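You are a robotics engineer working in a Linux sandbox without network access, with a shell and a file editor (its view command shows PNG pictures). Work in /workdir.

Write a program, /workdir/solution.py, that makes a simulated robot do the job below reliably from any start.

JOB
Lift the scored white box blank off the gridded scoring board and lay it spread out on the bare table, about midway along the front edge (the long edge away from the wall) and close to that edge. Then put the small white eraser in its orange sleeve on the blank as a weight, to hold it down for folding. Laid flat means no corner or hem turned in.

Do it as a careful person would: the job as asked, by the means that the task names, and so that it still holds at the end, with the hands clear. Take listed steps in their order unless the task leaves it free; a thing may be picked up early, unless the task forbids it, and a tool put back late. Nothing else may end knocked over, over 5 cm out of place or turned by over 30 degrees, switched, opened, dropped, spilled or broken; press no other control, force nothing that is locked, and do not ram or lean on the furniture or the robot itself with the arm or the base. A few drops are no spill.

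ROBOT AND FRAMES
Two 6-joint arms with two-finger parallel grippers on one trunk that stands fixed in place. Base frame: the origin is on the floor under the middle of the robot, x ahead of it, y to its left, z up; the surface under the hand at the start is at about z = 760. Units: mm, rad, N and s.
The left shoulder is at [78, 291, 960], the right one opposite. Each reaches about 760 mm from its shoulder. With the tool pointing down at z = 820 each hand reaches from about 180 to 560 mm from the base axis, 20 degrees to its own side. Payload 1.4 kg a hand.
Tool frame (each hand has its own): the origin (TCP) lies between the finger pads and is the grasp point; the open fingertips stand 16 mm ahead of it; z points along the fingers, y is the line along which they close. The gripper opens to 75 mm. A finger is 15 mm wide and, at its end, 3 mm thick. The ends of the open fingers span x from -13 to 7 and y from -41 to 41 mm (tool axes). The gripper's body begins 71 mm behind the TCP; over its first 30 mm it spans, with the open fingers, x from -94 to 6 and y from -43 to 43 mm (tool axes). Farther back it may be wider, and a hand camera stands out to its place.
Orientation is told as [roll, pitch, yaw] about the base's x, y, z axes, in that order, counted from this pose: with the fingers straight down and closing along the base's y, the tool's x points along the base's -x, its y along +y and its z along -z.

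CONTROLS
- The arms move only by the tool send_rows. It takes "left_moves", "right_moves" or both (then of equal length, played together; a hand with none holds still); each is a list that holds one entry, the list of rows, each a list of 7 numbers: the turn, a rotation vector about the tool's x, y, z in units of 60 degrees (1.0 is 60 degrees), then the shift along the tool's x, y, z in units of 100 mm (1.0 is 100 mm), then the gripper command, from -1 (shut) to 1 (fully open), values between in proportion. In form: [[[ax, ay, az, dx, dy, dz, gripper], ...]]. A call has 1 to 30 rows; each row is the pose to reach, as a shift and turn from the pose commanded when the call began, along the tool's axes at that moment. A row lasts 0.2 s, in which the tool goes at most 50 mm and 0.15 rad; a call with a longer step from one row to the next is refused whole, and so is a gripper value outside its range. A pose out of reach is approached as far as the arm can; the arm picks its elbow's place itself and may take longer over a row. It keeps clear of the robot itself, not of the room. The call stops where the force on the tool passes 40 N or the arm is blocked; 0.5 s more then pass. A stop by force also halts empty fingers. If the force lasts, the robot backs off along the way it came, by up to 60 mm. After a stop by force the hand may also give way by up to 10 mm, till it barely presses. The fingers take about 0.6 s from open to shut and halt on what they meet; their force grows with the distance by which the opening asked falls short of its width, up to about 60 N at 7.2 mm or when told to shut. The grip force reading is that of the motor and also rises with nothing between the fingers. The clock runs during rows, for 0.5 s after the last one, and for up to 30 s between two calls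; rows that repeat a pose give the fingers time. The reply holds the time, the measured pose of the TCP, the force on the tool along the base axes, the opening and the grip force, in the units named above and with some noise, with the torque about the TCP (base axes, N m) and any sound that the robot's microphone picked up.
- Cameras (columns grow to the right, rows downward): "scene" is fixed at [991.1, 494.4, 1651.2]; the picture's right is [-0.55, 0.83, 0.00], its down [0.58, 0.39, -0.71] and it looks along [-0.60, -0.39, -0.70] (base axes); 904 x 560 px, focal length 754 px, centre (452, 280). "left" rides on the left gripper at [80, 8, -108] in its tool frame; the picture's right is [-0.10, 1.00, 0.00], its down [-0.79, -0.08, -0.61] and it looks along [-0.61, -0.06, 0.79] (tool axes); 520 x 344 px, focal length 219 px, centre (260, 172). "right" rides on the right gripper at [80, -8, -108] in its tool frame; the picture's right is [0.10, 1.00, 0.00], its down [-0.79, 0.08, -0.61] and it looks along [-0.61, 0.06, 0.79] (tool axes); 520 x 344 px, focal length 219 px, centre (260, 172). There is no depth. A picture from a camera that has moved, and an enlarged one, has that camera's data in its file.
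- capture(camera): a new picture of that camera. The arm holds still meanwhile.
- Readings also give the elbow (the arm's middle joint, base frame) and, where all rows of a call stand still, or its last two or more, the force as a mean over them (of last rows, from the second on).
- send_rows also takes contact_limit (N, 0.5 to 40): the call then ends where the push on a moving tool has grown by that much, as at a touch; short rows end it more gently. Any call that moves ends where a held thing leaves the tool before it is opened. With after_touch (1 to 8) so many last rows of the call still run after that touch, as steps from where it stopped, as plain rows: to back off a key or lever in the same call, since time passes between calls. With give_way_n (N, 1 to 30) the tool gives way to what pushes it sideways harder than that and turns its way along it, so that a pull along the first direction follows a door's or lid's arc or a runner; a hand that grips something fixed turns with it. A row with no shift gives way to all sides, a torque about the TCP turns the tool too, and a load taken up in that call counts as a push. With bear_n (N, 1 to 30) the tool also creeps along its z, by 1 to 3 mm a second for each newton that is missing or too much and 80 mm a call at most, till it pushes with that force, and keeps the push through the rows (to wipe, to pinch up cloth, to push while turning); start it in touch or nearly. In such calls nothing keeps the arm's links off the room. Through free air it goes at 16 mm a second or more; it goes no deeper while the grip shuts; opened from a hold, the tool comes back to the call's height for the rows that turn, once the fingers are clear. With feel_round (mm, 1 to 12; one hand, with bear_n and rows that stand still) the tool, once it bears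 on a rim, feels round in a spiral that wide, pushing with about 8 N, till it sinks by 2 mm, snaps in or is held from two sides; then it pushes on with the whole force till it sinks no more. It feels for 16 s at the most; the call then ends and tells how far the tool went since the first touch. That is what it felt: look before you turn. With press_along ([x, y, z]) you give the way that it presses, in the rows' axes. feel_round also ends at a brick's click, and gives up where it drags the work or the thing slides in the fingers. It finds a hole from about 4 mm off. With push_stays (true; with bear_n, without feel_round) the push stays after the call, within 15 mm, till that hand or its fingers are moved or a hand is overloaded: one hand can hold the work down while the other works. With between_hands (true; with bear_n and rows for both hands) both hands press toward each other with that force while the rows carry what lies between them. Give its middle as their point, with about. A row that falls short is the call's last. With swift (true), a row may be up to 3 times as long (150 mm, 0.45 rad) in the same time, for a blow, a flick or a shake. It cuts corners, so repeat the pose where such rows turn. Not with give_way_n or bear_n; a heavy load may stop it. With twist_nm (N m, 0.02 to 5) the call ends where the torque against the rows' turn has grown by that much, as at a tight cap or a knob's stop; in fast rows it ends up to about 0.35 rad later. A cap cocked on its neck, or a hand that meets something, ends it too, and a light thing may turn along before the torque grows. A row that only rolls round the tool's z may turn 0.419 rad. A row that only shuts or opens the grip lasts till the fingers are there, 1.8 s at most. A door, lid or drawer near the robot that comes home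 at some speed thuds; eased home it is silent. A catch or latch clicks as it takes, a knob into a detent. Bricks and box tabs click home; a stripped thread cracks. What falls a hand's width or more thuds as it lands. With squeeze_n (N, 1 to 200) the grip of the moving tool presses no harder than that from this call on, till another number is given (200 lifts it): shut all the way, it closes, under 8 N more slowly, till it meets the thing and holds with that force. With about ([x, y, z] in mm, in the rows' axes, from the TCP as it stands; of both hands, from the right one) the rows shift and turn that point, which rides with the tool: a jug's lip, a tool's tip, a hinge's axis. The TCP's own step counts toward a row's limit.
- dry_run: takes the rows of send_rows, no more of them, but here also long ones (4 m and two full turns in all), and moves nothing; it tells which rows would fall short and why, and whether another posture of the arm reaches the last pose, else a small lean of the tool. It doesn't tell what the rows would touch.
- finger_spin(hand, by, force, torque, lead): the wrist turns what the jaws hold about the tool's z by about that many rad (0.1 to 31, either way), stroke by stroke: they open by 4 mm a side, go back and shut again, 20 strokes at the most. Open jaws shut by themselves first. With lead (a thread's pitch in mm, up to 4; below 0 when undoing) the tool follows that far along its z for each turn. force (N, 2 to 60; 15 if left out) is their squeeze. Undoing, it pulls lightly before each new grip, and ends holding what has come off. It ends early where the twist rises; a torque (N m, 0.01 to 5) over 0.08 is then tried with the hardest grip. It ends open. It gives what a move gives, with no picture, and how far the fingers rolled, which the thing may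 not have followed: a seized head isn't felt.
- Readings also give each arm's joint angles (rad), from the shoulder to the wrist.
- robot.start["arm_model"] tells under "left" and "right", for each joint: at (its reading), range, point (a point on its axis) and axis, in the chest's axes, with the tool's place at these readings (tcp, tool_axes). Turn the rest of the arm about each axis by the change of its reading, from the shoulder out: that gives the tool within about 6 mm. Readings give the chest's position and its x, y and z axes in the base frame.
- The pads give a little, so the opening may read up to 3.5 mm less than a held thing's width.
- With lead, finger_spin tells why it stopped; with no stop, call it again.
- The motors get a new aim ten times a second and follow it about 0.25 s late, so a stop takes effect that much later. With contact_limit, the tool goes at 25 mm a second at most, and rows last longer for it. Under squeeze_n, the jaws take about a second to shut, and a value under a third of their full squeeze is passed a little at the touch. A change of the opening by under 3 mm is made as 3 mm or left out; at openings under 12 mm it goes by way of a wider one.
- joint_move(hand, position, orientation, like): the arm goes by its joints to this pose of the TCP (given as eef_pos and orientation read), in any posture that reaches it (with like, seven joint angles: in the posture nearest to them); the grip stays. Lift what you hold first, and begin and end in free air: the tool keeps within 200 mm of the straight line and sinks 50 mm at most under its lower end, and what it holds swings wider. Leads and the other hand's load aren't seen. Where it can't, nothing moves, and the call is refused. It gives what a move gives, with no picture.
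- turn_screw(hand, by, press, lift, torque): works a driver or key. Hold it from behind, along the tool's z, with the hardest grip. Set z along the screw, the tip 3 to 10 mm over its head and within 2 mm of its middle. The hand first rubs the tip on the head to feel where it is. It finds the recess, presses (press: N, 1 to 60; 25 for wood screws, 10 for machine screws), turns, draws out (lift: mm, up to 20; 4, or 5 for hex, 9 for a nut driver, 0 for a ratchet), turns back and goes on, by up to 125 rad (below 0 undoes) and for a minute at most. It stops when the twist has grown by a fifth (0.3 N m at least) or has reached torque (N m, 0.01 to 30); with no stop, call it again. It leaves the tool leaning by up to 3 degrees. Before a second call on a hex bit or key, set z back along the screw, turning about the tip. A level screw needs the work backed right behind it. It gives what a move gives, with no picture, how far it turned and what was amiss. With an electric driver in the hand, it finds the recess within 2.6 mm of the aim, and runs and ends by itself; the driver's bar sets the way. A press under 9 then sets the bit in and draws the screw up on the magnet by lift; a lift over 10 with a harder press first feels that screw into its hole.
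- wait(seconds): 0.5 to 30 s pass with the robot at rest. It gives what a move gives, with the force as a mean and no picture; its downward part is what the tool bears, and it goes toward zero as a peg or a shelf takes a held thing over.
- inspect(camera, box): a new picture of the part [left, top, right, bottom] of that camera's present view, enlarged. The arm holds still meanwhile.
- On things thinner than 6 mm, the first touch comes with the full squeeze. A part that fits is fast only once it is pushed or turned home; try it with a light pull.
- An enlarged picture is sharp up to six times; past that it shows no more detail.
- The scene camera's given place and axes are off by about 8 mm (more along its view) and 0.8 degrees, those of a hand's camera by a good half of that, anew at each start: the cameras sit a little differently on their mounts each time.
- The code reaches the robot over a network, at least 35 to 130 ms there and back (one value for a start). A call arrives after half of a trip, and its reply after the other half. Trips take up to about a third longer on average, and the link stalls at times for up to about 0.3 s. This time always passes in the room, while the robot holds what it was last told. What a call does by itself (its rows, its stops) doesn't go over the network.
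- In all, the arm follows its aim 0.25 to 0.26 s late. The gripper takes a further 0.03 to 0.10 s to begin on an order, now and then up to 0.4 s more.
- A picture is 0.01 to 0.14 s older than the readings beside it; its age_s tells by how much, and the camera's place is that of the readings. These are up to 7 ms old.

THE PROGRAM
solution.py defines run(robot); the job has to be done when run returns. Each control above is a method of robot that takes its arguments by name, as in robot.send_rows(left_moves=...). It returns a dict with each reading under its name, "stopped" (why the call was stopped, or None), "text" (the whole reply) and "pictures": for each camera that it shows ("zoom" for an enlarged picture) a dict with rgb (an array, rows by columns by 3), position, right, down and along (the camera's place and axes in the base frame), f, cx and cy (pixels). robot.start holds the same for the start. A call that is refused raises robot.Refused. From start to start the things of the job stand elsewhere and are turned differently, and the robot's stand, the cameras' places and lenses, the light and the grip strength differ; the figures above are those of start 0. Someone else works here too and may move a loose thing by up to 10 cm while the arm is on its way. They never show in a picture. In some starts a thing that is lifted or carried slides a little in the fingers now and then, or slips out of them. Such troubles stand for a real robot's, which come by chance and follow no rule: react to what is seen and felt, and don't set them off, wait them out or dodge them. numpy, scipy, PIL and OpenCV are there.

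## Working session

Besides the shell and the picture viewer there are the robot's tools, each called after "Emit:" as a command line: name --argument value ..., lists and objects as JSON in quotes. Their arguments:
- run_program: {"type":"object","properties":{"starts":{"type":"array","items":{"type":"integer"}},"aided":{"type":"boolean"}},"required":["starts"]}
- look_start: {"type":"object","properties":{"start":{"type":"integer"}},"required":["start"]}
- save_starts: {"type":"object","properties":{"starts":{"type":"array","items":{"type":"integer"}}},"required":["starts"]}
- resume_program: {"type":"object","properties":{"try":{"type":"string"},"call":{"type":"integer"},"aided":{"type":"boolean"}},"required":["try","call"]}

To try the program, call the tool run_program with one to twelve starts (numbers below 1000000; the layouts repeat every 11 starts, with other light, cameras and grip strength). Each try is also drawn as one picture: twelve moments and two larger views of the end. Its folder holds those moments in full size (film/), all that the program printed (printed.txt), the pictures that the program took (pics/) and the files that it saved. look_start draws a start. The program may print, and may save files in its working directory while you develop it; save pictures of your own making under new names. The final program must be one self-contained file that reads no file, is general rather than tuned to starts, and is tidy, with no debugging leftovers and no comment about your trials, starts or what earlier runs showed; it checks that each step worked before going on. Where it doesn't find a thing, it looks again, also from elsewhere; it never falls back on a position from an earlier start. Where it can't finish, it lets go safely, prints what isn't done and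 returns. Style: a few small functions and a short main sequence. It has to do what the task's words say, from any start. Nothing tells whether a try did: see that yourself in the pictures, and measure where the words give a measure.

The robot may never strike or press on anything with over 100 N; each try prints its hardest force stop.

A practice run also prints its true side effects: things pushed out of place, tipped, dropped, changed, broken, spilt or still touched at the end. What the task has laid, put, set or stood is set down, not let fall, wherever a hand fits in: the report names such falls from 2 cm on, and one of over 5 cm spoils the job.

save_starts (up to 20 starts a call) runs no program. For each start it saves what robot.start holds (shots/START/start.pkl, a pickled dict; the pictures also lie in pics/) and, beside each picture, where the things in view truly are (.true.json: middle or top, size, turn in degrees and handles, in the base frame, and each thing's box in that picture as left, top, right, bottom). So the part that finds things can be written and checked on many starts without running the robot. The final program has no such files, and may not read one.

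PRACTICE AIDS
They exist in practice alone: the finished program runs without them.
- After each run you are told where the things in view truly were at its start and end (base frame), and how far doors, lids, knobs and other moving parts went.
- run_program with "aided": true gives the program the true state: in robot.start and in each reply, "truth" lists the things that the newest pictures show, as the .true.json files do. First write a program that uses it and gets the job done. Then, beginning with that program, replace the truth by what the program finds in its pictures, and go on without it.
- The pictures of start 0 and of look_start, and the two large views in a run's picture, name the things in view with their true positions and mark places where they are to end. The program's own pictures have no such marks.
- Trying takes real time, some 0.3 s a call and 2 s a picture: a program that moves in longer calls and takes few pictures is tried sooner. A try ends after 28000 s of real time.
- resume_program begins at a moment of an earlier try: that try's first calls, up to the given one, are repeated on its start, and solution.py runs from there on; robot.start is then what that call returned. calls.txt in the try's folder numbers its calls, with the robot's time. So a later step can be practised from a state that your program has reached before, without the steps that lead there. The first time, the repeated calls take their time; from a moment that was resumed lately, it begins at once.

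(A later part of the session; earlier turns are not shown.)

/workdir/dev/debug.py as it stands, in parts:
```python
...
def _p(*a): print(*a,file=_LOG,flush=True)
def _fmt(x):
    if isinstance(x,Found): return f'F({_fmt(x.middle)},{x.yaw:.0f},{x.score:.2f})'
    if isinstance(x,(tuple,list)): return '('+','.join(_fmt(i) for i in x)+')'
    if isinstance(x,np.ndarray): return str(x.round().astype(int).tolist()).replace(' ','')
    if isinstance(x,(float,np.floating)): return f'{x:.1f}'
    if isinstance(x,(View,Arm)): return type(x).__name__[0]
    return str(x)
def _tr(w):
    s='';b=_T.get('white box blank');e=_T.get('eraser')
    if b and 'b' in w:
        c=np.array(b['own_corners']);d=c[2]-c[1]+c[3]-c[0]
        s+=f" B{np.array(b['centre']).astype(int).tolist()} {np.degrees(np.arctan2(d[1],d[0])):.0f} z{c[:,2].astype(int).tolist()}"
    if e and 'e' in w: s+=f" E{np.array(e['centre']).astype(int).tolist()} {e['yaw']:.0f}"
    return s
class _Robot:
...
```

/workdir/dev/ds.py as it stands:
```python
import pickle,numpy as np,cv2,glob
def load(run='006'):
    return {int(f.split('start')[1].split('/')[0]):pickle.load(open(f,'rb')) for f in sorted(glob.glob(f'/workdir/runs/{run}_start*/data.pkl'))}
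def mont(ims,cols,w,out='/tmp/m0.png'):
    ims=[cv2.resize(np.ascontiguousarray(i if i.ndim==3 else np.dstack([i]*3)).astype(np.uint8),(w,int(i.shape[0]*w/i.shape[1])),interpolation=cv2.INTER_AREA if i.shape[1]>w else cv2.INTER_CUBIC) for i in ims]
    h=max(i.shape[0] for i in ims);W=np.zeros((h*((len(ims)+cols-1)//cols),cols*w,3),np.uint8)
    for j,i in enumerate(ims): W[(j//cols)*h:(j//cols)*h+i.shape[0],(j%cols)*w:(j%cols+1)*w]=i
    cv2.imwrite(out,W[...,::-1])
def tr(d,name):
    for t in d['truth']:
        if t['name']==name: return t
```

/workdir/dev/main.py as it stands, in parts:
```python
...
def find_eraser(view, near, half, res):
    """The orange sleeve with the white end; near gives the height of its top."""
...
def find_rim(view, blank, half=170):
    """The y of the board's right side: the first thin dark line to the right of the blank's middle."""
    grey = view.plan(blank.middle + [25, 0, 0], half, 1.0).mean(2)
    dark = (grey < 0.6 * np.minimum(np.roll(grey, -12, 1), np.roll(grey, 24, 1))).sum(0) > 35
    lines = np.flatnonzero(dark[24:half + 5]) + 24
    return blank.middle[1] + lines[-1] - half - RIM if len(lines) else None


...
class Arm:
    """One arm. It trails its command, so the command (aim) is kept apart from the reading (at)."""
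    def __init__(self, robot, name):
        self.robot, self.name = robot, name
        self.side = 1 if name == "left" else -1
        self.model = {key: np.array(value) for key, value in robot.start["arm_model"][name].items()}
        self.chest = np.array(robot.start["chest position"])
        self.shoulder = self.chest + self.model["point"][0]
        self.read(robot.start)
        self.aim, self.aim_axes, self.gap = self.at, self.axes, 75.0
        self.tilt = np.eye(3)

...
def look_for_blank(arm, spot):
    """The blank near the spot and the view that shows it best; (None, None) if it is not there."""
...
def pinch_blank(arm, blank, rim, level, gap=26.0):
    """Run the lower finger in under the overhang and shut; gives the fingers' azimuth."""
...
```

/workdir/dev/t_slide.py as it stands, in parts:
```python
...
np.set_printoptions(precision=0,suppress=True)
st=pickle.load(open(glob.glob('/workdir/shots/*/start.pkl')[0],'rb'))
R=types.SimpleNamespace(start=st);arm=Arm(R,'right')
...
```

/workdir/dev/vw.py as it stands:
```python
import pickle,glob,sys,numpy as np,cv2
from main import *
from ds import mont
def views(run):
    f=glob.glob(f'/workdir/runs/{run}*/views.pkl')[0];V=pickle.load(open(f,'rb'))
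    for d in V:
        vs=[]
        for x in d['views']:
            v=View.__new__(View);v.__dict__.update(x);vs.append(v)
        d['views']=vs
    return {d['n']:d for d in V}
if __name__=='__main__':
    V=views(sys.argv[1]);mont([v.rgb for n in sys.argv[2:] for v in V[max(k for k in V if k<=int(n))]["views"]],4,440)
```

Emit:
run_program --starts '[30,31,32,33,34,35,36,39]' --aided true

```text
start 30: the program ran to its end; ended at 153 s after 121 calls; force stops 0; side effects: none; picture: runs/011_start30/film.png
truly, at the start (base frame, mm): white box blank middle [720.0, 83.0, 779.0], its own corners [[600.0, 115.0, 779.0], [630.0, -2.0, 779.0], [839.0, 51.0, 779.0], [810.0, 168.0, 779.0]], 100% lying open; table front strip top [355.0, 50.0, 760.0], turned -90.0 degrees; eraser middle [557.0, 342.0, 766.0], turned 169.0 degrees; swing-out ruler middle [569.0, -112.0, 773.0], turned to 0.0 degrees (shut 88.0, open 0.0); orange box blank middle [615.0, 435.0, 760.0], its own corners [[510.0, 501.0, 761.0], [504.0, 380.0, 761.0], [720.0, 369.0, 761.0], [726.0, 490.0, 761.0]], 100% lying open; grid sheet middle [648.0, 51.0, 760.0], its own corners [[508.0, 267.0, 760.0], [508.0, -165.0, 760.0], [788.0, -165.0, 760.0], [788.0, 267.0, 760.0]], 100% lying open
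truly, at the end (base frame, mm): white box blank middle [341.0, 49.0, 761.0], its own corners [[279.0, -58.0, 760.0], [399.0, -60.0, 772.0], [403.0, 156.0, 762.0], [282.0, 157.0, 760.0]], 100% lying open; table front strip top [355.0, 50.0, 760.0], turned -90.0 degrees; eraser middle [341.0, 53.0, 766.0], turned 88.0 degrees; pulpboard coaster middle [535.0, -390.0, 761.0], turned -88.0 degrees; note card middle [532.0, -535.0, 760.0], its own corners [[497.0, -470.0, 760.0], [491.0, -596.0, 760.0], [567.0, -600.0, 760.0], [573.0, -474.0, 760.0]], 100% lying open; rubber stamp middle [607.0, -488.0, 773.0], turned -111.0 degrees; rubber stamp middle [622.0, -405.0, 773.0], turned -81.0 degrees; orange box blank middle [615.0, 435.0, 760.0], its own corners [[510.0, 501.0, 761.0], [504.0, 380.0, 761.0], [720.0, 369.0, 761.0], [726.0, 490.0, 761.0]], 100% lying open; cleaning cloth middle [352.0, -756.0, 762.0], its own corners [[267.0, -694.0, 761.0], [296.0, -840.0, 763.0], [437.0, -815.0, 767.0], [414.0, -671.0, 762.0]], 100% lying open; scored card base middle [610.0, 595.0, 760.0], its own corners [[500.0, 661.0, 761.0], [505.0, 521.0, 761.0], [720.0, 529.0, 761.0], [715.0, 669.0, 761.0]], 100% lying open; wooden plaque middle [532.0, -685.0, 763.0], turned -87.0 degrees; paper offcut middle [655.0, -271.0, 760.0], its own corners [[591.0, -266.0, 760.0], [629.0, -330.0, 760.0], [719.0, -276.0, 760.0], [681.0, -212.0, 760.0]], 100% lying open; swing-out ruler middle [569.0, -112.0, 773.0], turned to -0.0 degrees (shut 88.0, open 0.0); folded scrap paper middle [664.0, -262.0, 763.0], its own corners [[604.0, -239.0, 760.0], [656.0, -325.0, 760.0], [656.0, -324.0, 761.0], [605.0, -239.0, 761.0]], 51% lying open; folded paper slip middle [667.0, -251.0, 769.0], its own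 corners [[624.0, -231.0, 762.0], [659.0, -298.0, 762.0], [661.0, -297.0, 763.0], [626.0, -231.0, 763.0]], 52% lying open
truly, parts that move: swing-out ruler turns from 88 (shut) to 0 (open) degrees: 0 at the start, 0 to 0 on the way, -0 at the end; clear guide rail turns from 0 (shut) to 92 (open) degrees: 91 at the start, 91 to 91 on the way, 91 at the end; scoring slider slides from 0 (shut) to 305 (open) mm: 0 at the start, 0 to 0 on the way, 0 at the end; scoring button slides from 0 (shut) to 2 (open) mm: -0 at the start, -0 to -0 on the way, -0 at the end; punch lever turns from 0 (shut) to 8 (open) degrees: -0 at the start, -0 to -0 on the way, -0 at the end; punch ram slides from 0 (shut) to 11 (open) mm: -0 at the start, -0 to -0 on the way, -0 at the end
Done: the blank lies at the front edge with the eraser on it.

start 31: the program ran to its end; ended at 148 s after 122 calls; force stops 0; side effects: none; picture: runs/011_start31/film.png
truly, at the start (base frame, mm): white box blank middle [670.0, 32.0, 779.0], its own corners [[550.0, 64.0, 779.0], [580.0, -52.0, 779.0], [789.0, 0.0, 779.0], [760.0, 117.0, 779.0]], 100% lying open; table front strip top [305.0, 0.0, 760.0], turned -90.0 degrees; eraser middle [517.0, 282.0, 766.0], turned -162.0 degrees; orange box blank middle [565.0, 385.0, 760.0], its own corners [[460.0, 451.0, 761.0], [454.0, 330.0, 761.0], [670.0, 319.0, 761.0], [676.0, 439.0, 761.0]], 100% lying open; swing-out ruler middle [519.0, -162.0, 773.0], turned to 0.0 degrees (shut 88.0, open 0.0); clear guide rail middle [667.0, 148.0, 813.0], turned to 91.0 degrees (shut 0.0, open 92.0); grid sheet middle [598.0, 1.0, 760.0], its own corners [[458.0, 217.0, 760.0], [458.0, -215.0, 760.0], [738.0, -215.0, 760.0],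 [738.0, 217.0, 760.0]], 100% lying open; scoring board middle [666.0, 33.0, 774.0], turned -90.0 degrees
truly, at the end (base frame, mm): white box blank middle [287.0, 11.0, 760.0], its own corners [[228.0, -98.0, 760.0], [349.0, -96.0, 760.0], [346.0, 120.0, 760.0], [225.0, 118.0, 760.0]], 100% lying open; table front strip top [305.0, 0.0, 760.0], turned -90.0 degrees; eraser middle [293.0, 16.0, 766.0], turned 89.0 degrees; pulpboard coaster middle [485.0, -440.0, 761.0], turned -88.0 degrees; note card middle [482.0, -585.0, 760.0], its own corners [[447.0, -520.0, 760.0], [440.0, -647.0, 760.0], [517.0, -651.0, 760.0], [523.0, -524.0, 760.0]], 100% lying open; orange box blank middle [565.0, 385.0, 760.0], its own corners [[460.0, 451.0, 761.0], [454.0, 330.0, 761.0], [670.0, 319.0, 761.0], [676.0, 439.0, 761.0]], 100% lying open; rubber stamp middle [572.0, -455.0, 773.0], turned -81.0 degrees; rubber stamp middle [557.0, -538.0, 773.0], turned -111.0 degrees; scored card base middle [560.0, 545.0, 760.0], its own corners [[450.0, 611.0, 761.0], [455.0, 471.0, 761.0], [670.0, 479.0, 761.0], [666.0, 618.0, 761.0]], 100% lying open; paper offcut middle [605.0, -321.0, 760.0], its own corners [[541.0, -316.0, 760.0], [579.0, -380.0, 760.0], [669.0, -326.0, 760.0], [631.0, -262.0, 760.0]], 100% lying open; swing-out ruler middle [519.0, -162.0, 773.0], turned to -0.0 degrees (shut 88.0, open 0.0); folded scrap paper middle [613.0, -312.0, 763.0], its own corners [[554.0, -289.0, 760.0], [606.0, -375.0, 760.0], [606.0, -374.0, 761.0], [555.0, -289.0, 761.0]], 51% lying open; folded paper slip middle [617.0, -301.0, 769.0], its own corners [[574.0, -282.0, 762.0], [609.0, -348.0, 762.0], [611.0, -347.0, 763.0], [576.0, -281.0, 763.0]], 52% lying open; bone folder middle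 [350.0, 742.0, 763.0], turned -90.0 degrees; rubber stamp middle [578.0, -635.0, 773.0], turned -62.0 degrees; orange ink pad lid middle [658.0, -480.0, 776.0], turned to -0.0 degrees (shut 0.0, open 150.0)
truly, parts that move: swing-out ruler turns from 88 (shut) to 0 (open) degrees: 0 at the start, 0 to 0 on the way, -0 at the end; clear guide rail turns from 0 (shut) to 92 (open) degrees: 91 at the start, 91 to 91 on the way, 91 at the end; scoring slider slides from 0 (shut) to 305 (open) mm: 0 at the start, 0 to 0 on the way, 0 at the end; scoring button slides from 0 (shut) to 2 (open) mm: -0 at the start, -0 to -0 on the way, -0 at the end; orange ink pad lid turns from 0 (shut) to 150 (open) degrees: -0 at the start, -0 to -0 on the way, -0 at the end; punch lever turns from 0 (shut) to 8 (open) degrees: -0 at the start, -0 to -0 on the way, -0 at the end
Done: the blank lies at the front edge with the eraser on it.

start 32: the program ran to its end; ended at 154 s after 122 calls; force stops 0; side effects: none; picture: runs/011_start32/film.png
truly, at the start (base frame, mm): white box blank middle [670.0, 32.0, 779.0], its own corners [[550.0, 64.0, 779.0], [580.0, -52.0, 779.0], [789.0, 0.0, 779.0], [760.0, 117.0, 779.0]], 100% lying open; table front strip top [305.0, 0.0, 760.0], turned -90.0 degrees; eraser middle [505.0, 262.0, 766.0], turned -21.0 degrees; swing-out ruler middle [519.0, -162.0, 773.0], turned to 0.0 degrees (shut 88.0, open 0.0); orange box blank middle [565.0, 385.0, 760.0], its own corners [[460.0, 451.0, 761.0], [454.0, 330.0, 761.0], [670.0, 319.0, 761.0], [676.0, 439.0, 761.0]], 100% lying open; grid sheet middle [598.0, 1.0, 760.0], its own corners [[458.0, 217.0, 760.0], [458.0, -215.0, 760.0], [738.0, -215.0, 760.0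], [738.0, 217.0, 760.0]], 100% lying open; clear guide rail middle [667.0, 148.0, 813.0], turned to 91.0 degrees (shut 0.0, open 92.0); scoring board middle [666.0, 33.0, 774.0], turned -90.0 degrees; folded paper slip middle [617.0, -301.0, 769.0], its own corners [[574.0, -282.0, 762.0], [609.0, -348.0, 762.0], [611.0, -347.0, 763.0], [576.0, -281.0, 763.0]], 52% lying open; folded scrap paper middle [613.0, -312.0, 763.0], its own corners [[554.0, -289.0, 760.0], [606.0, -375.0, 760.0], [606.0, -374.0, 761.0], [555.0, -289.0, 761.0]], 51% lying open; paper offcut middle [605.0, -321.0, 760.0], its own corners [[541.0, -316.0, 760.0], [579.0, -380.0, 760.0], [669.0, -326.0, 760.0], [631.0, -262.0, 760.0]], 100% lying open; pulpboard coaster middle [485.0, -440.0, 761.0], turned -88.0 degrees
truly, at the end (base frame, mm): white box blank middle [290.0, 16.0, 760.0], its own corners [[233.0, -94.0, 760.0], [354.0, -91.0, 760.0], [347.0, 125.0, 760.0], [227.0, 122.0, 760.0]], 100% lying open; table front strip top [305.0, 0.0, 760.0], turned -90.0 degrees; eraser middle [301.0, 19.0, 766.0], turned -88.0 degrees; pulpboard coaster middle [485.0, -440.0, 761.0], turned -88.0 degrees; note card middle [482.0, -585.0, 760.0], its own corners [[447.0, -520.0, 760.0], [440.0, -647.0, 760.0], [517.0, -651.0, 760.0], [523.0, -524.0, 760.0]], 100% lying open; orange box blank middle [565.0, 385.0, 760.0], its own corners [[460.0, 451.0, 761.0], [454.0, 330.0, 761.0], [670.0, 319.0, 761.0], [676.0, 439.0, 761.0]], 100% lying open; rubber stamp middle [572.0, -455.0, 773.0], turned -81.0 degrees; rubber stamp middle [557.0, -538.0, 773.0], turned -111.0 degrees; paper offcut middle [605.0, -321.0, 760.0], its own corners [[541.0, -316.0, 760.0], [579.0, -380.0, 760.0], [669.0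, -326.0, 760.0], [631.0, -262.0, 760.0]], 100% lying open; swing-out ruler middle [519.0, -162.0, 773.0], turned to -0.0 degrees (shut 88.0, open 0.0); folded scrap paper middle [613.0, -312.0, 763.0], its own corners [[554.0, -289.0, 760.0], [606.0, -375.0, 760.0], [606.0, -374.0, 761.0], [555.0, -289.0, 761.0]], 51% lying open; folded paper slip middle [617.0, -301.0, 769.0], its own corners [[574.0, -282.0, 762.0], [609.0, -348.0, 762.0], [611.0, -347.0, 763.0], [576.0, -281.0, 763.0]], 52% lying open; rubber stamp middle [578.0, -635.0, 773.0], turned -62.0 degrees; orange ink pad lid middle [658.0, -480.0, 776.0], turned to -0.0 degrees (shut 0.0, open 150.0); orange ink pad middle [660.0, -480.0, 767.0], turned -90.0 degrees; wooden plaque middle [482.0, -735.0, 763.0], turned -87.0 degrees
truly, parts that move: swing-out ruler turns from 88 (shut) to 0 (open) degrees: 0 at the start, 0 to 0 on the way, -0 at the end; clear guide rail turns from 0 (shut) to 92 (open) degrees: 91 at the start, 91 to 91 on the way, 91 at the end; scoring slider slides from 0 (shut) to 305 (open) mm: 0 at the start, 0 to 0 on the way, 0 at the end; scoring button slides from 0 (shut) to 2 (open) mm: -0 at the start, -0 to -0 on the way, -0 at the end; orange ink pad lid turns from 0 (shut) to 150 (open) degrees: -0 at the start, -0 to -0 on the way, -0 at the end; punch lever turns from 0 (shut) to 8 (open) degrees: -0 at the start, -0 to -0 on the way, -0 at the end; punch ram slides from 0 (shut) to 11 (open) mm: -0 at the start, -0 to -0 on the way, -0 at the end
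Done: the blank lies at the front edge with the eraser on it.

start 33: the program ran to its end; ended at 127 s after 99 calls; force stops 0; side effects: none; picture: runs/011_start33/film.png
truly, at the start (base frame, mm): white box blank middle [720.0, 33.0, 779.0], its own corners [[600.0, 65.0, 779.0], [630.0, -52.0, 779.0], [839.0, 1.0, 779.0], [810.0, 118.0, 779.0]], 100% lying open; table front strip top [355.0, 0.0, 760.0], turned -90.0 degrees; eraser middle [507.0, 287.0, 766.0], turned 5.0 degrees; swing-out ruler middle [569.0, -162.0, 773.0], turned to 0.0 degrees (shut 88.0, open 0.0)
truly, at the end (base frame, mm): white box blank middle [328.0, -8.0, 760.0], its own corners [[261.0, -112.0, 760.0], [382.0, -119.0, 760.0], [395.0, 97.0, 760.0], [274.0, 104.0, 760.0]], 100% lying open; table front strip top [355.0, 0.0, 760.0], turned -90.0 degrees; eraser middle [334.0, 1.0, 766.0], turned -90.0 degrees; pulpboard coaster middle [535.0, -440.0, 761.0], turned -88.0 degrees; note card middle [532.0, -585.0, 760.0], its own corners [[497.0, -520.0, 760.0], [491.0, -646.0, 760.0], [567.0, -650.0, 760.0], [573.0, -524.0, 760.0]], 100% lying open; orange box blank middle [615.0, 385.0, 760.0], its own corners [[510.0, 451.0, 761.0], [504.0, 330.0, 761.0], [720.0, 319.0, 761.0], [726.0, 440.0, 761.0]], 100% lying open; rubber stamp middle [622.0, -455.0, 773.0], turned -81.0 degrees; rubber stamp middle [607.0, -538.0, 773.0], turned -111.0 degrees; scored card base middle [610.0, 545.0, 760.0], its own corners [[500.0, 611.0, 761.0], [505.0, 471.0, 761.0], [720.0, 479.0, 761.0], [715.0, 619.0, 761.0]], 100% lying open; swing-out ruler middle [569.0, -162.0, 773.0], turned to 0.0 degrees (shut 88.0, open 0.0); paper offcut middle [655.0, -321.0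, 760.0], its own corners [[591.0, -316.0, 760.0], [629.0, -380.0, 760.0], [719.0, -326.0, 760.0], [681.0, -262.0, 760.0]], 100% lying open; folded scrap paper middle [664.0, -312.0, 763.0], its own corners [[604.0, -289.0, 760.0], [656.0, -375.0, 760.0], [656.0, -374.0, 761.0], [605.0, -289.0, 761.0]], 51% lying open; folded paper slip middle [667.0, -301.0, 769.0], its own corners [[624.0, -281.0, 762.0], [659.0, -348.0, 762.0], [661.0, -347.0, 763.0], [626.0, -281.0, 763.0]], 52% lying open
truly, parts that move: swing-out ruler turns from 88 (shut) to 0 (open) degrees: 0 at the start, 0 to 0 on the way, 0 at the end; clear guide rail turns from 0 (shut) to 92 (open) degrees: 91 at the start, 91 to 91 on the way, 91 at the end; scoring slider slides from 0 (shut) to 305 (open) mm: 0 at the start, 0 to 0 on the way, 0 at the end; scoring button slides from 0 (shut) to 2 (open) mm: -0 at the start, -0 to -0 on the way, -0 at the end; punch lever turns from 0 (shut) to 8 (open) degrees: -0 at the start, -0 to -0 on the way, -0 at the end
Done: the blank lies at the front edge with the eraser on it.

start 34: the program ran to its end; ended at 134 s after 107 calls; force stops 0; side effects: none; picture: runs/011_start34/film.png
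truly, at the start (base frame, mm): white box blank middle [720.0, 32.0, 779.0], its own corners [[600.0, 64.0, 779.0], [630.0, -52.0, 779.0], [839.0, 0.0, 779.0], [810.0, 117.0, 779.0]], 100% lying open; table front strip top [355.0, 0.0, 760.0], turned -90.0 degrees; eraser middle [500.0, 288.0, 766.0], turned -35.0 degrees; swing-out ruler middle [569.0, -162.0, 773.0], turned to 0.0 degrees (shut 88.0, open 0.0); orange box blank middle [615.0, 385.0, 760.0], its own corners [[510.0, 451.0, 761.0], [504.0, 330.0, 761.0], [720.0, 319.0, 761.0], [726.0, 439.0, 761.0]], 100% lying open; clear guide rail middle [717.0, 148.0, 813.0], turned to 91.0 degrees (shut 0.0, open 92.0); grid sheet middle [648.0, 1.0, 760.0], its own corners [[508.0, 217.0, 760.0], [508.0, -215.0, 760.0], [788.0, -215.0, 760.0], [788.0, 217.0, 760.0]], 100% lying open
truly, at the end (base frame, mm): white box blank middle [319.0, -2.0, 760.0], its own corners [[245.0, -101.0, 760.0], [364.0, -117.0, 760.0], [392.0, 97.0, 760.0], [273.0, 113.0, 760.0]], 100% lying open; table front strip top [355.0, 0.0, 760.0], turned -90.0 degrees; eraser middle [329.0, 18.0, 766.0], turned -93.0 degrees; pulpboard coaster middle [535.0, -440.0, 761.0], turned -88.0 degrees; note card middle [532.0, -585.0, 760.0], its own corners [[497.0, -520.0, 760.0], [490.0, -647.0, 760.0], [567.0, -651.0, 760.0], [573.0, -524.0, 760.0]], 100% lying open; orange box blank middle [615.0, 385.0, 760.0], its own corners [[510.0, 451.0, 761.0], [504.0, 330.0, 761.0], [720.0, 319.0, 761.0], [726.0, 439.0, 761.0]], 100% lying open; rubber stamp middle [622.0, -455.0, 773.0], turned -81.0 degrees; rubber stamp middle [607.0, -538.0, 773.0], turned -111.0 degrees; scored card base middle [610.0, 545.0, 760.0], its own corners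 [[500.0, 611.0, 761.0], [505.0, 471.0, 761.0], [720.0, 479.0, 761.0], [716.0, 618.0, 761.0]], 100% lying open; swing-out ruler middle [569.0, -162.0, 773.0], turned to 0.0 degrees (shut 88.0, open 0.0); paper offcut middle [655.0, -321.0, 760.0], its own corners [[591.0, -316.0, 760.0], [629.0, -380.0, 760.0], [719.0, -326.0, 760.0], [681.0, -262.0, 760.0]], 100% lying open; bone folder middle [400.0, 741.0, 763.0], turned -90.0 degrees; folded scrap paper middle [663.0, -312.0, 763.0], its own corners [[604.0, -289.0, 760.0], [656.0, -375.0, 760.0], [656.0, -374.0, 761.0], [605.0, -289.0, 761.0]], 51% lying open; folded paper slip middle [667.0, -301.0, 769.0], its own corners [[624.0, -282.0, 762.0], [659.0, -348.0, 762.0], [661.0, -347.0, 763.0], [626.0, -281.0, 763.0]], 52% lying open
truly, parts that move: swing-out ruler turns from 88 (shut) to 0 (open) degrees: 0 at the start, 0 to 0 on the way, 0 at the end; clear guide rail turns from 0 (shut) to 92 (open) degrees: 91 at the start, 91 to 91 on the way, 91 at the end; scoring slider slides from 0 (shut) to 305 (open) mm: 0 at the start, 0 to 0 on the way, 0 at the end; scoring button slides from 0 (shut) to 2 (open) mm: -0 at the start, -0 to -0 on the way, -0 at the end; punch lever turns from 0 (shut) to 8 (open) degrees: -0 at the start, -0 to -0 on the way, -0 at the end
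Done: the blank lies at the front edge with the eraser on it.

start 35: the program ran to its end; ended at 188 s after 160 calls; force stops 0; side effects: none; picture: runs/011_start35/film.png
truly, at the start (base frame, mm): white box blank middle [620.0, 33.0, 779.0], its own corners [[500.0, 65.0, 779.0], [530.0, -52.0, 779.0], [739.0, 1.0, 779.0], [710.0, 118.0, 779.0]], 100% lying open; table front strip top [255.0, 0.0, 760.0], turned -90.0 degrees; eraser middle [385.0, 333.0, 766.0], turned 98.0 degrees; orange box blank middle [515.0, 385.0, 760.0], its own corners [[410.0, 451.0, 761.0], [404.0, 330.0, 761.0], [620.0, 319.0, 761.0], [626.0, 440.0, 761.0]], 100% lying open; swing-out ruler middle [469.0, -162.0, 773.0], turned to 0.0 degrees (shut 88.0, open 0.0); clear guide rail middle [617.0, 149.0, 813.0], turned to 91.0 degrees (shut 0.0, open 92.0); grid sheet middle [548.0, 1.0, 760.0], its own corners [[408.0, 217.0, 760.0], [408.0, -215.0, 760.0], [688.0, -215.0, 760.0], [688.0, 217.0, 760.0]], 100% lying open; scoring board middle [616.0, 33.0, 774.0], turned -90.0 degrees; scored card base middle [510.0, 545.0, 760.0], its own corners [[400.0, 611.0, 761.0], [405.0, 471.0, 761.0], [620.0, 479.0, 761.0], [615.0, 619.0, 761.0]], 100% lying open; glue stick cap middle [690.0, 470.0, 839.0], turned -70.0 degrees; glue stick middle [690.0, 470.0, 801.0], turned -70.0 degrees; yellow card strip middle [735.0, 305.0, 760.0], its own corners [[664.0, 323.0, 761.0], [667.0, 278.0, 761.0], [806.0, 287.0, 761.0], [803.0, 332.0, 761.0]], 100% lying open; folded paper slip middle [567.0, -301.0, 769.0], its own corners [[524.0, -281.0, 762.0], [559.0, -348.0, 762.0], [561.0, -347.0, 763.0], [526.0, -281.0, 763.0]], 52% lying open
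truly, at the end (base frame, mm): white box blank middle [243.0, 14.0, 760.0], its own corners [[164.0, -82.0, 760.0], [282.0, -104.0, 760.0], [322.0, 109.0, 760.0], [203.0, 131.0, 760.0]], 100% lying open; table front strip top [255.0, 0.0, 760.0], turned -90.0 degrees; eraser middle [246.0, -3.0, 766.0], turned 91.0 degrees; pulpboard coaster middle [435.0, -440.0, 761.0], turned -88.0 degrees; orange box blank middle [513.0, 383.0, 760.0], its own corners [[409.0, 450.0, 761.0], [401.0, 330.0, 761.0], [617.0, 315.0, 761.0], [625.0, 436.0, 761.0]], 100% lying open; rubber stamp middle [522.0, -455.0, 773.0], turned -81.0 degrees; note card middle [432.0, -585.0, 760.0], its own corners [[397.0, -520.0, 760.0], [391.0, -646.0, 760.0], [467.0, -650.0, 760.0], [473.0, -524.0, 760.0]], 100% lying open; rubber stamp middle [507.0, -538.0, 773.0], turned -111.0 degrees; scored card base middle [510.0, 545.0, 760.0], its own corners [[400.0, 611.0, 761.0], [405.0, 471.0, 761.0], [620.0, 479.0, 761.0], [615.0, 619.0, 761.0]], 100% lying open; paper offcut middle [555.0, -321.0, 760.0], its own corners [[491.0, -316.0, 760.0], [529.0, -380.0, 760.0], [619.0, -326.0, 760.0], [581.0, -262.0, 760.0]], 100% lying open; folded scrap paper middle [564.0, -312.0, 763.0], its own corners [[504.0, -289.0, 760.0], [556.0, -375.0, 760.0], [556.0, -374.0, 761.0], [505.0, -289.0, 761.0]], 51% lying open; folded paper slip middle [567.0, -301.0, 769.0], its own corners [[524.0, -281.0, 762.0], [559.0, -348.0, 762.0], [561.0, -347.0, 763.0], [526.0, -281.0, 763.0]], 52% lying open; swing-out ruler middle [469.0, -162.0, 773.0], turned to -0.0 degrees (shut 88.0, open 0.0); orange ink pad lid middle [608.0, -480.0, 776.0], turned to -0.0 degrees (shut 0.0, open 150.0); orange ink pad middle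 [610.0, -480.0, 767.0], turned -90.0 degrees; rubber stamp middle [528.0, -635.0, 773.0], turned -62.0 degrees
truly, parts that move: swing-out ruler turns from 88 (shut) to 0 (open) degrees: 0 at the start, 0 to 0 on the way, -0 at the end; clear guide rail turns from 0 (shut) to 92 (open) degrees: 91 at the start, 91 to 91 on the way, 91 at the end; black ink pad lid turns from 0 (shut) to 150 (open) degrees: -0 at the start, -0 to -0 on the way, -0 at the end; orange ink pad lid turns from 0 (shut) to 150 (open) degrees: -0 at the start, -0 to -0 on the way, -0 at the end; scoring slider slides from 0 (shut) to 305 (open) mm: 0 at the start, 0 to 0 on the way, 0 at the end; scoring button slides from 0 (shut) to 2 (open) mm: -0 at the start, -0 to -0 on the way, -0 at the end
Done: the blank lies at the front edge with the eraser on it.

start 36: the program ran to its end; ended at 163 s after 125 calls; force stops 0; side effects: none; picture: runs/011_start36/film.png
truly, at the start (base frame, mm): white box blank middle [670.0, 32.0, 779.0], its own corners [[550.0, 64.0, 779.0], [580.0, -52.0, 779.0], [789.0, 0.0, 779.0], [760.0, 117.0, 779.0]], 100% lying open; table front strip top [305.0, 0.0, 760.0], turned -90.0 degrees; eraser middle [499.0, 259.0, 766.0], turned -134.0 degrees; swing-out ruler middle [519.0, -162.0, 773.0], turned to 0.0 degrees (shut 88.0, open 0.0); orange box blank middle [565.0, 385.0, 760.0], its own corners [[460.0, 451.0, 761.0], [454.0, 330.0, 761.0], [670.0, 319.0, 761.0], [676.0, 439.0, 761.0]], 100% lying open; grid sheet middle [598.0, 1.0, 760.0], its own corners [[458.0, 217.0, 760.0], [458.0, -215.0, 760.0], [738.0, -215.0, 760.0], [738.0, 217.0, 760.0]], 100% lying open; clear guide rail middle [667.0, 148.0, 813.0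], turned to 91.0 degrees (shut 0.0, open 92.0); scoring board middle [666.0, 33.0, 774.0], turned -90.0 degrees
truly, at the end (base frame, mm): white box blank middle [270.0, 23.0, 760.0], its own corners [[189.0, -71.0, 760.0], [308.0, -95.0, 760.0], [350.0, 117.0, 760.0], [232.0, 140.0, 760.0]], 100% lying open; table front strip top [305.0, 0.0, 760.0], turned -90.0 degrees; eraser middle [289.0, 18.0, 766.0], turned 87.0 degrees; pulpboard coaster middle [485.0, -440.0, 761.0], turned -88.0 degrees; note card middle [482.0, -585.0, 760.0], its own corners [[447.0, -520.0, 760.0], [440.0, -647.0, 760.0], [517.0, -651.0, 760.0], [523.0, -524.0, 760.0]], 100% lying open; orange box blank middle [565.0, 385.0, 760.0], its own corners [[460.0, 451.0, 761.0], [454.0, 330.0, 761.0], [670.0, 319.0, 761.0], [676.0, 439.0, 761.0]], 100% lying open; rubber stamp middle [572.0, -455.0, 773.0], turned -81.0 degrees; rubber stamp middle [557.0, -538.0, 773.0], turned -111.0 degrees; scored card base middle [560.0, 545.0, 760.0], its own corners [[450.0, 611.0, 761.0], [455.0, 471.0, 761.0], [670.0, 479.0, 761.0], [666.0, 618.0, 761.0]], 100% lying open; paper offcut middle [605.0, -321.0, 760.0], its own corners [[541.0, -316.0, 760.0], [579.0, -380.0, 760.0], [669.0, -326.0, 760.0], [631.0, -262.0, 760.0]], 100% lying open; swing-out ruler middle [519.0, -162.0, 773.0], turned to -0.0 degrees (shut 88.0, open 0.0); folded scrap paper middle [613.0, -312.0, 763.0], its own corners [[554.0, -289.0, 760.0], [606.0, -375.0, 760.0], [606.0, -374.0, 761.0], [555.0, -289.0, 761.0]], 51% lying open; folded paper slip middle [617.0, -301.0, 769.0], its own corners [[574.0, -282.0, 762.0], [609.0, -348.0, 762.0], [611.0, -347.0, 763.0], [576.0, -281.0, 763.0]], 52% lying open; bone folder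 middle [350.0, 742.0, 763.0], turned -90.0 degrees; rubber stamp middle [578.0, -635.0, 773.0], turned -62.0 degrees; orange ink pad lid middle [658.0, -480.0, 776.0], turned to -0.0 degrees (shut 0.0, open 150.0)
truly, parts that move: swing-out ruler turns from 88 (shut) to 0 (open) degrees: 0 at the start, 0 to 0 on the way, -0 at the end; clear guide rail turns from 0 (shut) to 92 (open) degrees: 91 at the start, 91 to 91 on the way, 91 at the end; scoring slider slides from 0 (shut) to 305 (open) mm: 0 at the start, 0 to 0 on the way, 0 at the end; scoring button slides from 0 (shut) to 2 (open) mm: -0 at the start, -0 to -0 on the way, -0 at the end; orange ink pad lid turns from 0 (shut) to 150 (open) degrees: -0 at the start, -0 to -0 on the way, -0 at the end; punch lever turns from 0 (shut) to 8 (open) degrees: -0 at the start, -0 to -0 on the way, -0 at the end
Done: the blank lies at the front edge with the eraser on it.

start 39: the program ran to its end; ended at 239 s after 233 calls; force stops 0; side effects: none; picture: runs/011_start39/film.png
truly, at the start (base frame, mm): white box blank middle [670.0, 82.0, 779.0], its own corners [[550.0, 114.0, 779.0], [580.0, -2.0, 779.0], [789.0, 50.0, 779.0], [760.0, 167.0, 779.0]], 100% lying open; table front strip top [305.0, 50.0, 760.0], turned -90.0 degrees; eraser middle [445.0, 313.0, 766.0], turned 37.0 degrees; swing-out ruler middle [519.0, -112.0, 773.0], turned to 0.0 degrees (shut 88.0, open 0.0); grid sheet middle [598.0, 51.0, 760.0], its own corners [[458.0, 267.0, 760.0], [458.0, -165.0, 760.0], [738.0, -165.0, 760.0], [738.0, 267.0, 760.0]], 100% lying open; orange box blank middle [565.0, 435.0, 760.0], its own corners [[460.0, 501.0, 761.0], [454.0, 380.0, 761.0], [670.0,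 369.0, 761.0], [676.0, 489.0, 761.0]], 100% lying open; clear guide rail middle [667.0, 198.0, 813.0], turned to 91.0 degrees (shut 0.0, open 92.0)
truly, at the end (base frame, mm): white box blank middle [274.0, 67.0, 760.0], its own corners [[203.0, -34.0, 760.0], [323.0, -46.0, 760.0], [345.0, 168.0, 760.0], [225.0, 181.0, 760.0]], 100% lying open; table front strip top [305.0, 50.0, 760.0], turned -90.0 degrees; eraser middle [445.0, 313.0, 766.0], turned 37.0 degrees; pulpboard coaster middle [485.0, -390.0, 761.0], turned -88.0 degrees; note card middle [482.0, -535.0, 760.0], its own corners [[447.0, -470.0, 760.0], [441.0, -597.0, 760.0], [517.0, -601.0, 760.0], [523.0, -474.0, 760.0]], 100% lying open; rubber stamp middle [557.0, -488.0, 773.0], turned -111.0 degrees; rubber stamp middle [572.0, -405.0, 773.0], turned -81.0 degrees; orange box blank middle [565.0, 435.0, 760.0], its own corners [[460.0, 501.0, 761.0], [454.0, 380.0, 761.0], [670.0, 369.0, 761.0], [676.0, 489.0, 761.0]], 100% lying open; scored card base middle [560.0, 595.0, 760.0], its own corners [[450.0, 661.0, 761.0], [455.0, 521.0, 761.0], [670.0, 529.0, 761.0], [666.0, 668.0, 761.0]], 100% lying open; paper offcut middle [605.0, -271.0, 760.0], its own corners [[541.0, -266.0, 760.0], [579.0, -330.0, 760.0], [669.0, -276.0, 760.0], [631.0, -212.0, 760.0]], 100% lying open; wooden plaque middle [482.0, -685.0, 763.0], turned -87.0 degrees; folded scrap paper middle [613.0, -262.0, 763.0], its own corners [[554.0, -239.0, 760.0], [606.0, -325.0, 760.0], [606.0, -324.0, 761.0], [555.0, -239.0, 761.0]], 51% lying open; folded paper slip middle [617.0, -251.0, 769.0], its own corners [[574.0, -232.0, 762.0], [609.0, -298.0, 762.0], [611.0, -297.0, 763.0], [576.0, -231.0, 763.0]], 52% lying open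; orange ink pad lid middle [658.0, -430.0, 776.0], turned to -0.0 degrees (shut 0.0, open 150.0); cleaning cloth middle [302.0, -756.0, 762.0], its own corners [[217.0, -694.0, 761.0], [246.0, -840.0, 763.0], [387.0, -816.0, 767.0], [364.0, -671.0, 762.0]], 100% lying open; swing-out ruler middle [519.0, -112.0, 773.0], turned to -0.0 degrees (shut 88.0, open 0.0)
truly, parts that move: swing-out ruler turns from 88 (shut) to 0 (open) degrees: 0 at the start, 0 to 0 on the way, -0 at the end; clear guide rail turns from 0 (shut) to 92 (open) degrees: 91 at the start, 91 to 91 on the way, 91 at the end; scoring slider slides from 0 (shut) to 305 (open) mm: 0 at the start, 0 to 0 on the way, 0 at the end; scoring button slides from 0 (shut) to 2 (open) mm: -0 at the start, -0 to -0 on the way, -0 at the end; punch lever turns from 0 (shut) to 8 (open) degrees: -0 at the start, -0 to -0 on the way, -0 at the end; orange ink pad lid turns from 0 (shut) to 150 (open) degrees: -0 at the start, -0 to -0 on the way, -0 at the end
Not done: the blank is laid out, but the eraser is not known to lie on it (the eraser would not come to rest on the blank).
```

```bash
cd /workdir/runs; for s in 39 30 35; do echo == $s; cat 011_start$s/log.txt | cut -c1-200 | head -48; done
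```

```text
== 39
t[0,0,1] t[0,-1,-2] 7 survey_table (178.0,60.0) @[303,402,983] lag[3,2,3] w75.0 
t[1,1,-1] 11 look_for_blank (F([668,86,782],14,0.96),V) @[509,0,979] lag[1,1,10] w0.0  B[670, 82, 779] 14 z[779, 779, 779, 779]
11 find_rim 1.9  
26 slide 783.1 @[656,0,829] lag[-2,2,-8] w0.0 
t[1,1,-2] 30 look_for_blank (F([670,28,783],15,0.99),V) @[519,-30,963] lag[1,0,-6] w0.0  B[673, 24, 779] 16 z[779, 777, 779, 779]
30 find_rim 0.2  
39 pinch_blank 47.2 @[643,-22,808] lag[-3,0,-13] w1.2 
44 carry_blank None @[331,4,800] lag[0,2,6] w1.2 
t[0,-1,-2] 57 look_for_blank (F([275,64,764],84,0.87),V) @[275,-38,1004] lag[2,3,1] w75.0  B[274, 67, 760] 84 z[760, 760, 760, 760]
t[0,1,0] 61 look_for_eraser F([446,317,772],36,0.88) @[416,339,1007] lag[-1,-1,2] w75.0  E[445, 313, 766] 37
t[0,0,1] 64 look_for_eraser F([442,313,772],36,0.85) @[448,318,858] lag[2,1,6] w56.0  E[445, 313, 766] 37
t[0,0,1] 77 look_for_eraser None @[441,313,777] lag[2,0,-1] w56.0  E[445, 313, 766] 37
78 take_eraser None @[436,313,812] lag[-4,0,-6] w56.0 
t[0,0,1] 82 look_for_eraser F([444,315,772],40,0.88) @[347,313,1008] lag[2,0,3] w75.0  E[445, 313, 766] 37
t[0,0,1] 85 look_for_eraser F([442,314,772],36,0.86) @[442,315,854] lag[-2,0,2] w56.0  E[445, 313, 766] 37
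t[0,1,0] 103 look_for_eraser None @[443,314,777] lag[-1,0,-4] w56.0  E[445, 313, 766] 37
104 take_eraser None @[440,314,815] lag[-4,0,-6] w56.0 
t[0,0,1] 108 look_for_eraser F([443,314,772],40,0.88) @[353,315,1009] lag[3,1,4] w75.0  E[445, 313, 766] 37
t[0,0,1] 111 look_for_eraser F([442,314,772],36,0.86) @[440,314,854] lag[-3,0,2] w56.0  E[445, 313, 766] 37
t[0,1,0] 129 look_for_eraser None @[445,314,777] lag[0,-1,-1] w56.0  E[445, 313, 766] 37
130 take_eraser None @[443,314,812] lag[-3,-2,-6] w56.0 
t[1,0,1] 134 look_for_eraser F([446,316,772],36,0.88) @[353,315,1007] lag[1,1,2] w75.0  E[445, 313, 766] 37
t[0,0,0] 137 look_for_eraser F([443,314,772],36,0.85) @[445,315,854] lag[-1,-1,2] w56.0  E[445, 313, 766] 37
t[0,0,0] 155 look_for_eraser None @[442,315,777] lag[-3,-1,-4] w56.0  E[445, 313, 766] 37
156 take_eraser None @[441,315,815] lag[-4,-1,-6] w56.0 
t[0,0,1] 160 look_for_eraser F([444,314,772],40,0.87) @[352,315,1007] lag[2,1,2] w75.0  E[445, 313, 766] 37
t[0,0,0] 163 look_for_eraser F([442,315,772],36,0.86) @[440,314,855] lag[-4,0,3] w56.0  E[445, 313, 766] 37
t[0,0,0] 180 look_for_eraser None @[450,315,776] lag[3,0,2] w56.0  E[445, 313, 766] 37
181 take_eraser None @[442,315,808] lag[-4,0,-6] w56.0 
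t[0,0,1] 185 look_for_eraser F([444,313,772],40,0.88) @[354,315,1007] lag[2,0,2] w75.0  E[445, 313, 766] 37
t[0,0,1] 188 look_for_eraser F([443,314,772],36,0.85) @[441,312,855] lag[-3,-1,3] w56.0  E[445, 313, 766] 37
t[0,0,0] 205 look_for_eraser None @[442,314,777] lag[-1,0,-1] w56.0  E[445, 313, 766] 37
206 take_eraser None @[440,313,812] lag[-3,-1,-6] w56.0 
t[0,0,1] 210 look_for_eraser F([444,314,772],40,0.88) @[351,314,1006] lag[2,1,1] w75.0  E[445, 313, 766] 37
t[0,0,0] 213 look_for_eraser F([442,314,772],36,0.86) @[441,314,854] lag[-3,-1,2] w56.0  E[445, 313, 766] 37
t[0,1,0] 230 look_for_eraser None @[444,314,777] lag[1,-1,-1] w56.0  E[445, 313, 766] 37
231 take_eraser None @[440,314,812] lag[-3,-1,-6] w56.0 
== 30
t[-1,-1,2] t[1,-1,1] 7 survey_table (234.0,50.0) @[302,402,983] lag[2,2,3] w75.1 
t[0,-1,1] 11 look_for_blank (F([723,87,780],14,0.92),V) @[563,-7,980] lag[0,3,11] w0.0  B[720, 83, 779] 14 z[779, 779, 779, 779]
11 find_rim 2.8  
28 slide 784.4 @[668,11,837] lag[-4,3,-6] w0.0 
t[0,-1,1] 32 look_for_blank (F([721,29,780],15,0.99),V) @[573,-28,965] lag[1,1,-4] w0.0  B[719, 24, 779] 15 z[779, 777, 779, 779]
32 find_rim 1.6  
46 pinch_blank 47.1 @[693,-22,810] lag[-2,-2,-14] w0.0 
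46 carry_blank None @[693,-22,810] lag[-2,-2,-14] w0.0 
t[0,0,1] 51 look_for_blank (F([722,26,780],8,0.99),V) @[575,-12,962] lag[2,2,2] w0.0  B[719, 21, 780] 8 z[779, 790, 781, 779]
51 find_rim 1.9  
61 pinch_blank 40.1 @[686,-21,804] lag[-2,0,-12] w1.5 
66 carry_blank None @[387,-10,802] lag[0,1,7] w1.5 
  TEXT 76 ['right hand out of reach, approached as far as the arm can: row 1 (row 1: joint 4 at its end (1 is at the shoulder); short by 24.0 mm and 0.0 rad)']
t[0,0,0] 79 look_for_blank (F([340,42,761],83,0.98),V) @[332,-51,1004] lag[2,2,1] w75.1  B[340, 46, 761] 83 z[760, 771, 762, 760]
t[0,-2,4] 83 look_for_eraser F([570,341,772],172,0.90) @[422,382,976] lag[-3,2,2] w75.1  E[557, 342, 766] 169
t[0,-1,4] 86 look_for_eraser F([564,337,772],172,0.86) @[566,343,852] lag[3,0,1] w55.9  E[557, 342, 766] 169
t[-1,-1,5] 101 look_for_eraser F([558,337,771],172,0.68) @[563,337,778] lag[0,1,2] w55.9  E[557, 342, 766] 169
102 take_eraser 80 @[563,338,778] lag[0,2,2] w21.1 
115 put_eraser True @[339,48,823] lag[-1,4,-7] w48.1 
t[0,0,1] 120 look_for_blank (F([342,45,761],90,0.95),V) @[334,-41,995] lag[0,-1,2] w75.1  B[341, 49, 761] 89 z[760, 772, 762, 760]
== 35
t[-1,-2,0] t[0,-4,-1] 7 survey_table (134.0,10.0) @[303,402,983] lag[3,2,3] w75.0 
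t[2,-2,1] 11 look_for_blank (F([628,39,774],14,0.94),V) @[466,-51,976] lag[2,-1,7] w0.0  B[620, 33, 779] 14 z[779, 779, 779, 779]
11 find_rim -45.2  
30 slide 768.6 @[614,-48,824] lag[-1,2,-4] w0.0 
t[2,-2,0] 34 look_for_blank (F([629,-24,774],15,0.97),V) @[481,-79,967] lag[4,-1,-2] w0.0  B[621, -29, 779] 16 z[779, 777, 779, 779]
34 find_rim -49.7  
42 pinch_blank 47.3 @[601,-74,792] lag[0,-1,-1] w1.0 
47 carry_blank None @[303,-49,800] lag[0,1,5] w1.0 
t[3,-1,-2] 60 look_for_blank (F([246,1,767],79,0.92),V) @[247,-90,1002] lag[4,4,-1] w74.8  B[241, 13, 760] 79 z[760, 760, 760, 760]
t[0,-1,1] 64 look_for_eraser F([388,340,772],100,0.91) @[372,290,1006] lag[-1,0,1] w75.0  E[385, 333, 766] 98
t[-2,-2,3] 68 look_for_eraser F([386,329,772],100,0.91) @[388,338,857] lag[-1,-1,5] w56.0  E[385, 333, 766] 98
t[1,0,6] 82 look_for_eraser F([383,333,769],104,0.93) @[386,329,777] lag[-1,-1,-4] w56.0  E[385, 333, 766] 98
83 take_eraser 90 @[386,329,777] lag[-1,-1,-3] w21.2 
  TEXT 86 ['left hand out of reach, approached as far as the arm can: row 4 (row 4: joint 6 at its end (1 is at the shoulder); short by 4.0 mm and 0.017 rad)']
97 put_eraser True @[276,280,828] lag[30,279,4] w48.0 
t[3,-1,-2] 102 look_for_blank (F([246,2,767],79,0.92),V) @[249,-81,993] lag[-1,-1,0] w74.8  B[241, 13, 760] 79 z[760, 760, 760, 760]
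t[-1,-1,1] 107 look_for_eraser F([284,289,772],120,0.92) @[278,373,1005] lag[2,2,0] w75.0  E[286, 288, 766] 123
t[-2,-11,1] 110 look_for_eraser F([298,289,772],124,0.86) @[285,286,854] lag[1,-3,2] w57.3  E[286, 288, 766] 123
t[-1,-7,1] 124 look_for_eraser F([283,292,774],120,0.95) @[300,289,782] lag[1,-1,-1] w57.3  E[286, 288, 766] 123
t[-1,-19,1] 141 look_for_eraser F([283,293,773],120,0.84) @[284,291,781] lag[0,1,-4] w57.3  E[286, 288, 766] 123
142 take_eraser 90 @[283,290,782] lag[-1,0,-3] w21.6 
154 put_eraser True @[244,3,832] lag[-1,2,-6] w48.2 
t[3,-1,-2] 159 look_for_blank (F([247,2,767],80,0.88),V) @[250,-80,993] lag[0,0,0] w74.8  B[243, 14, 760] 79 z[760, 760, 760, 760]
```

```bash
cd /workdir/dev; python - <<'EOF'
from vw import *
a=views('011_start39');b=views('011_start30');c=views('011_start35')
ims=[v.rgb for v in a[77]['views']]+[v.rgb for v in b[101]['views']]+[v.rgb for v in b[51]['views']]+[v.rgb for v in c[141]['views']]
mont(ims,4,440)
for d in(a[77],a[103],b[101]):
    print([ (lambda e:(e.middle.round(),e.yaw,round(float(e.score),2)))(find_eraser(v,d['target'],80,1.0)) for v in d['views']],d['target'])
EOF
sed -n 30,50p ../runs/011_start30/calls.txt | cut -c1-250; ls ../runs/011_start30/pics | head -30
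```

```text
[(array([441., 311., 769.]), 36, 0.43), (array([441., 311., 769.]), 36, 0.56)] [444.2 313.2 769.1]
[(array([441., 312., 769.]), 36, 0.48), (array([441., 312., 769.]), 36, 0.59)] [447.1 315.  769.1]
[(array([558., 337., 771.]), 172, 0.68), (array([558., 337., 771.]), 172, 0.66)] [567.05133193 336.91332551 770.74307595]
30 34.0 s joint_move
31 34.1 s capture
32 34.3 s inspect
33 38.5 s send_rows
34 40.1 s send_rows
35 40.9 s send_rows
36 41.7 s send_rows
37 42.5 s send_rows
38 45.1 s send_rows
39 45.9 s send_rows
40 46.7 s send_rows
41 47.5 s send_rows
42 48.9 s send_rows
43 49.7 s send_rows
44 50.5 s send_rows
45 51.3 s send_rows
46 52.9 s send_rows
47 55.3 s send_rows
48 57.1 s send_rows
49 58.1 s joint_move
50 58.2 s capture
000_left.json
000_left.png
000_right.json
000_right.png
000_scene.json
000_scene.png
002_left.json
002_left.png
003_zoom.json
003_zoom.png
005_right.json
005_right.png
006_zoom.json
006_zoom.png
011_right.json
011_right.png
012_zoom.json
012_zoom.png
036_right.json
036_right.png
037_zoom.json
037_zoom.png
059_right.json
059_right.png
060_zoom.json
060_zoom.png
094_right.json
094_right.png
095_zoom.json
095_zoom.png
```

View /tmp/m0.png

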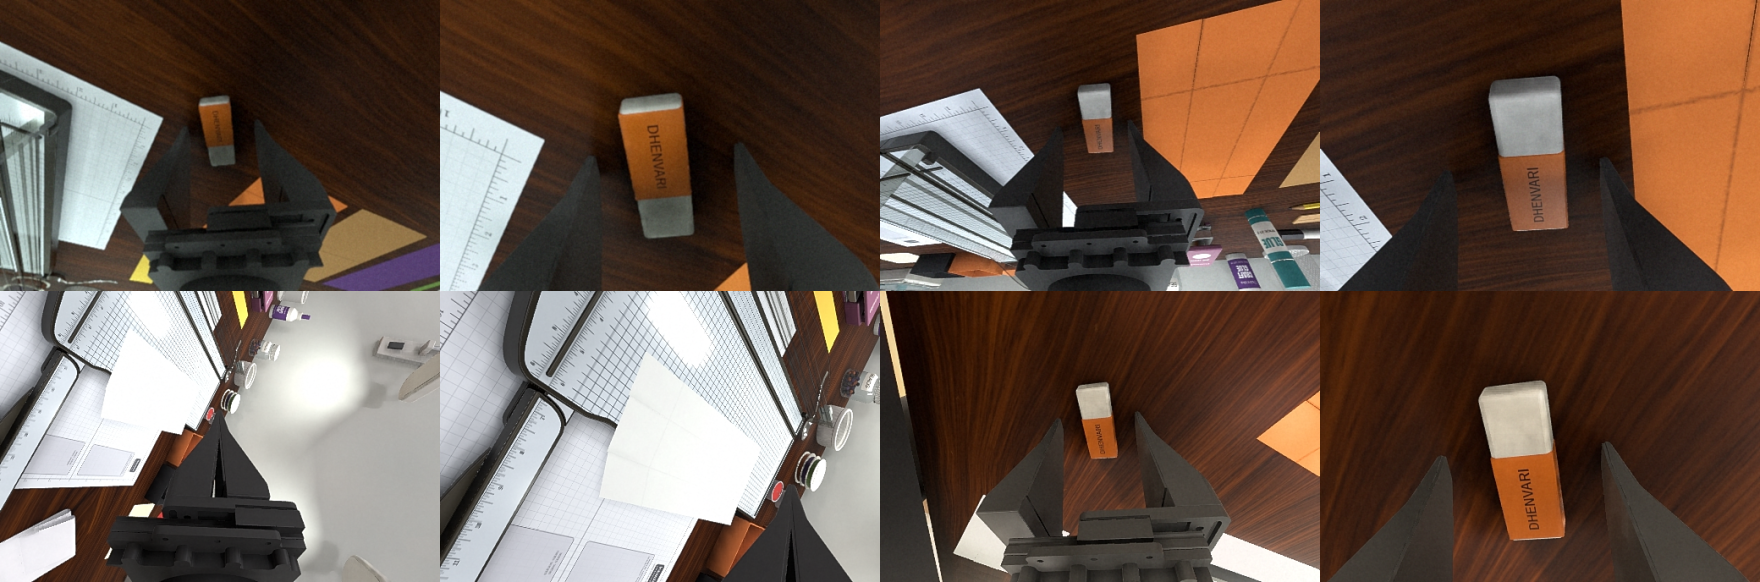

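```bash
cd /workdir/dev; cat > x_pinch.py <<'EOF'

def run(robot):
    robot=_Robot(robot);_N[0]=0
    import pickle
    st=pickle.load(open('/workdir/dev/st.pkl','rb')) if False else None
    if 'arm_model' not in robot.start:
        robot.start=dict(robot.start);robot.start['arm_model']=ARM_MODEL
    arm=Arm(robot,'right');arm.gap=0
    arm.aim=arm.at-np.array([1,1,-4.])
    blank,view=look_for_blank(arm,np.array([721,29,779.]))
    rim=find_rim(view,blank)
    mv=arm.move;ims=[]
    def move(*a,**k):
        r=mv(*a,**k);ims.append(robot.inspect(camera='right',box=[150,90,390,250])['pictures']['zoom']['rgb'])
        _p(len(ims)-1,_fmt(arm.at),_fmt(arm.at-arm.aim),arm.width,_tr('b'));return r
    arm.move=move
    pinch_blank(arm,blank,rim,784.4)
    _pk.dump(ims,open('ims.pkl','wb'))
EOF
python - <<'EOF'
import pickle,glob
s=pickle.load(open(glob.glob('/workdir/shots/*/start.pkl')[0],'rb'))
import numpy as np
m={k:{a:np.array(b).tolist() for a,b in v.items()} for k,v in s['arm_model'].items() if k in('left','right')}
open('/workdir/dev/armmodel.py','w').write('\nARM_MODEL='+repr(m)+'\n')
EOF
cat main.py debug.py armmodel.py x_pinch.py > ../solution.py
```

```text
(no output)
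```

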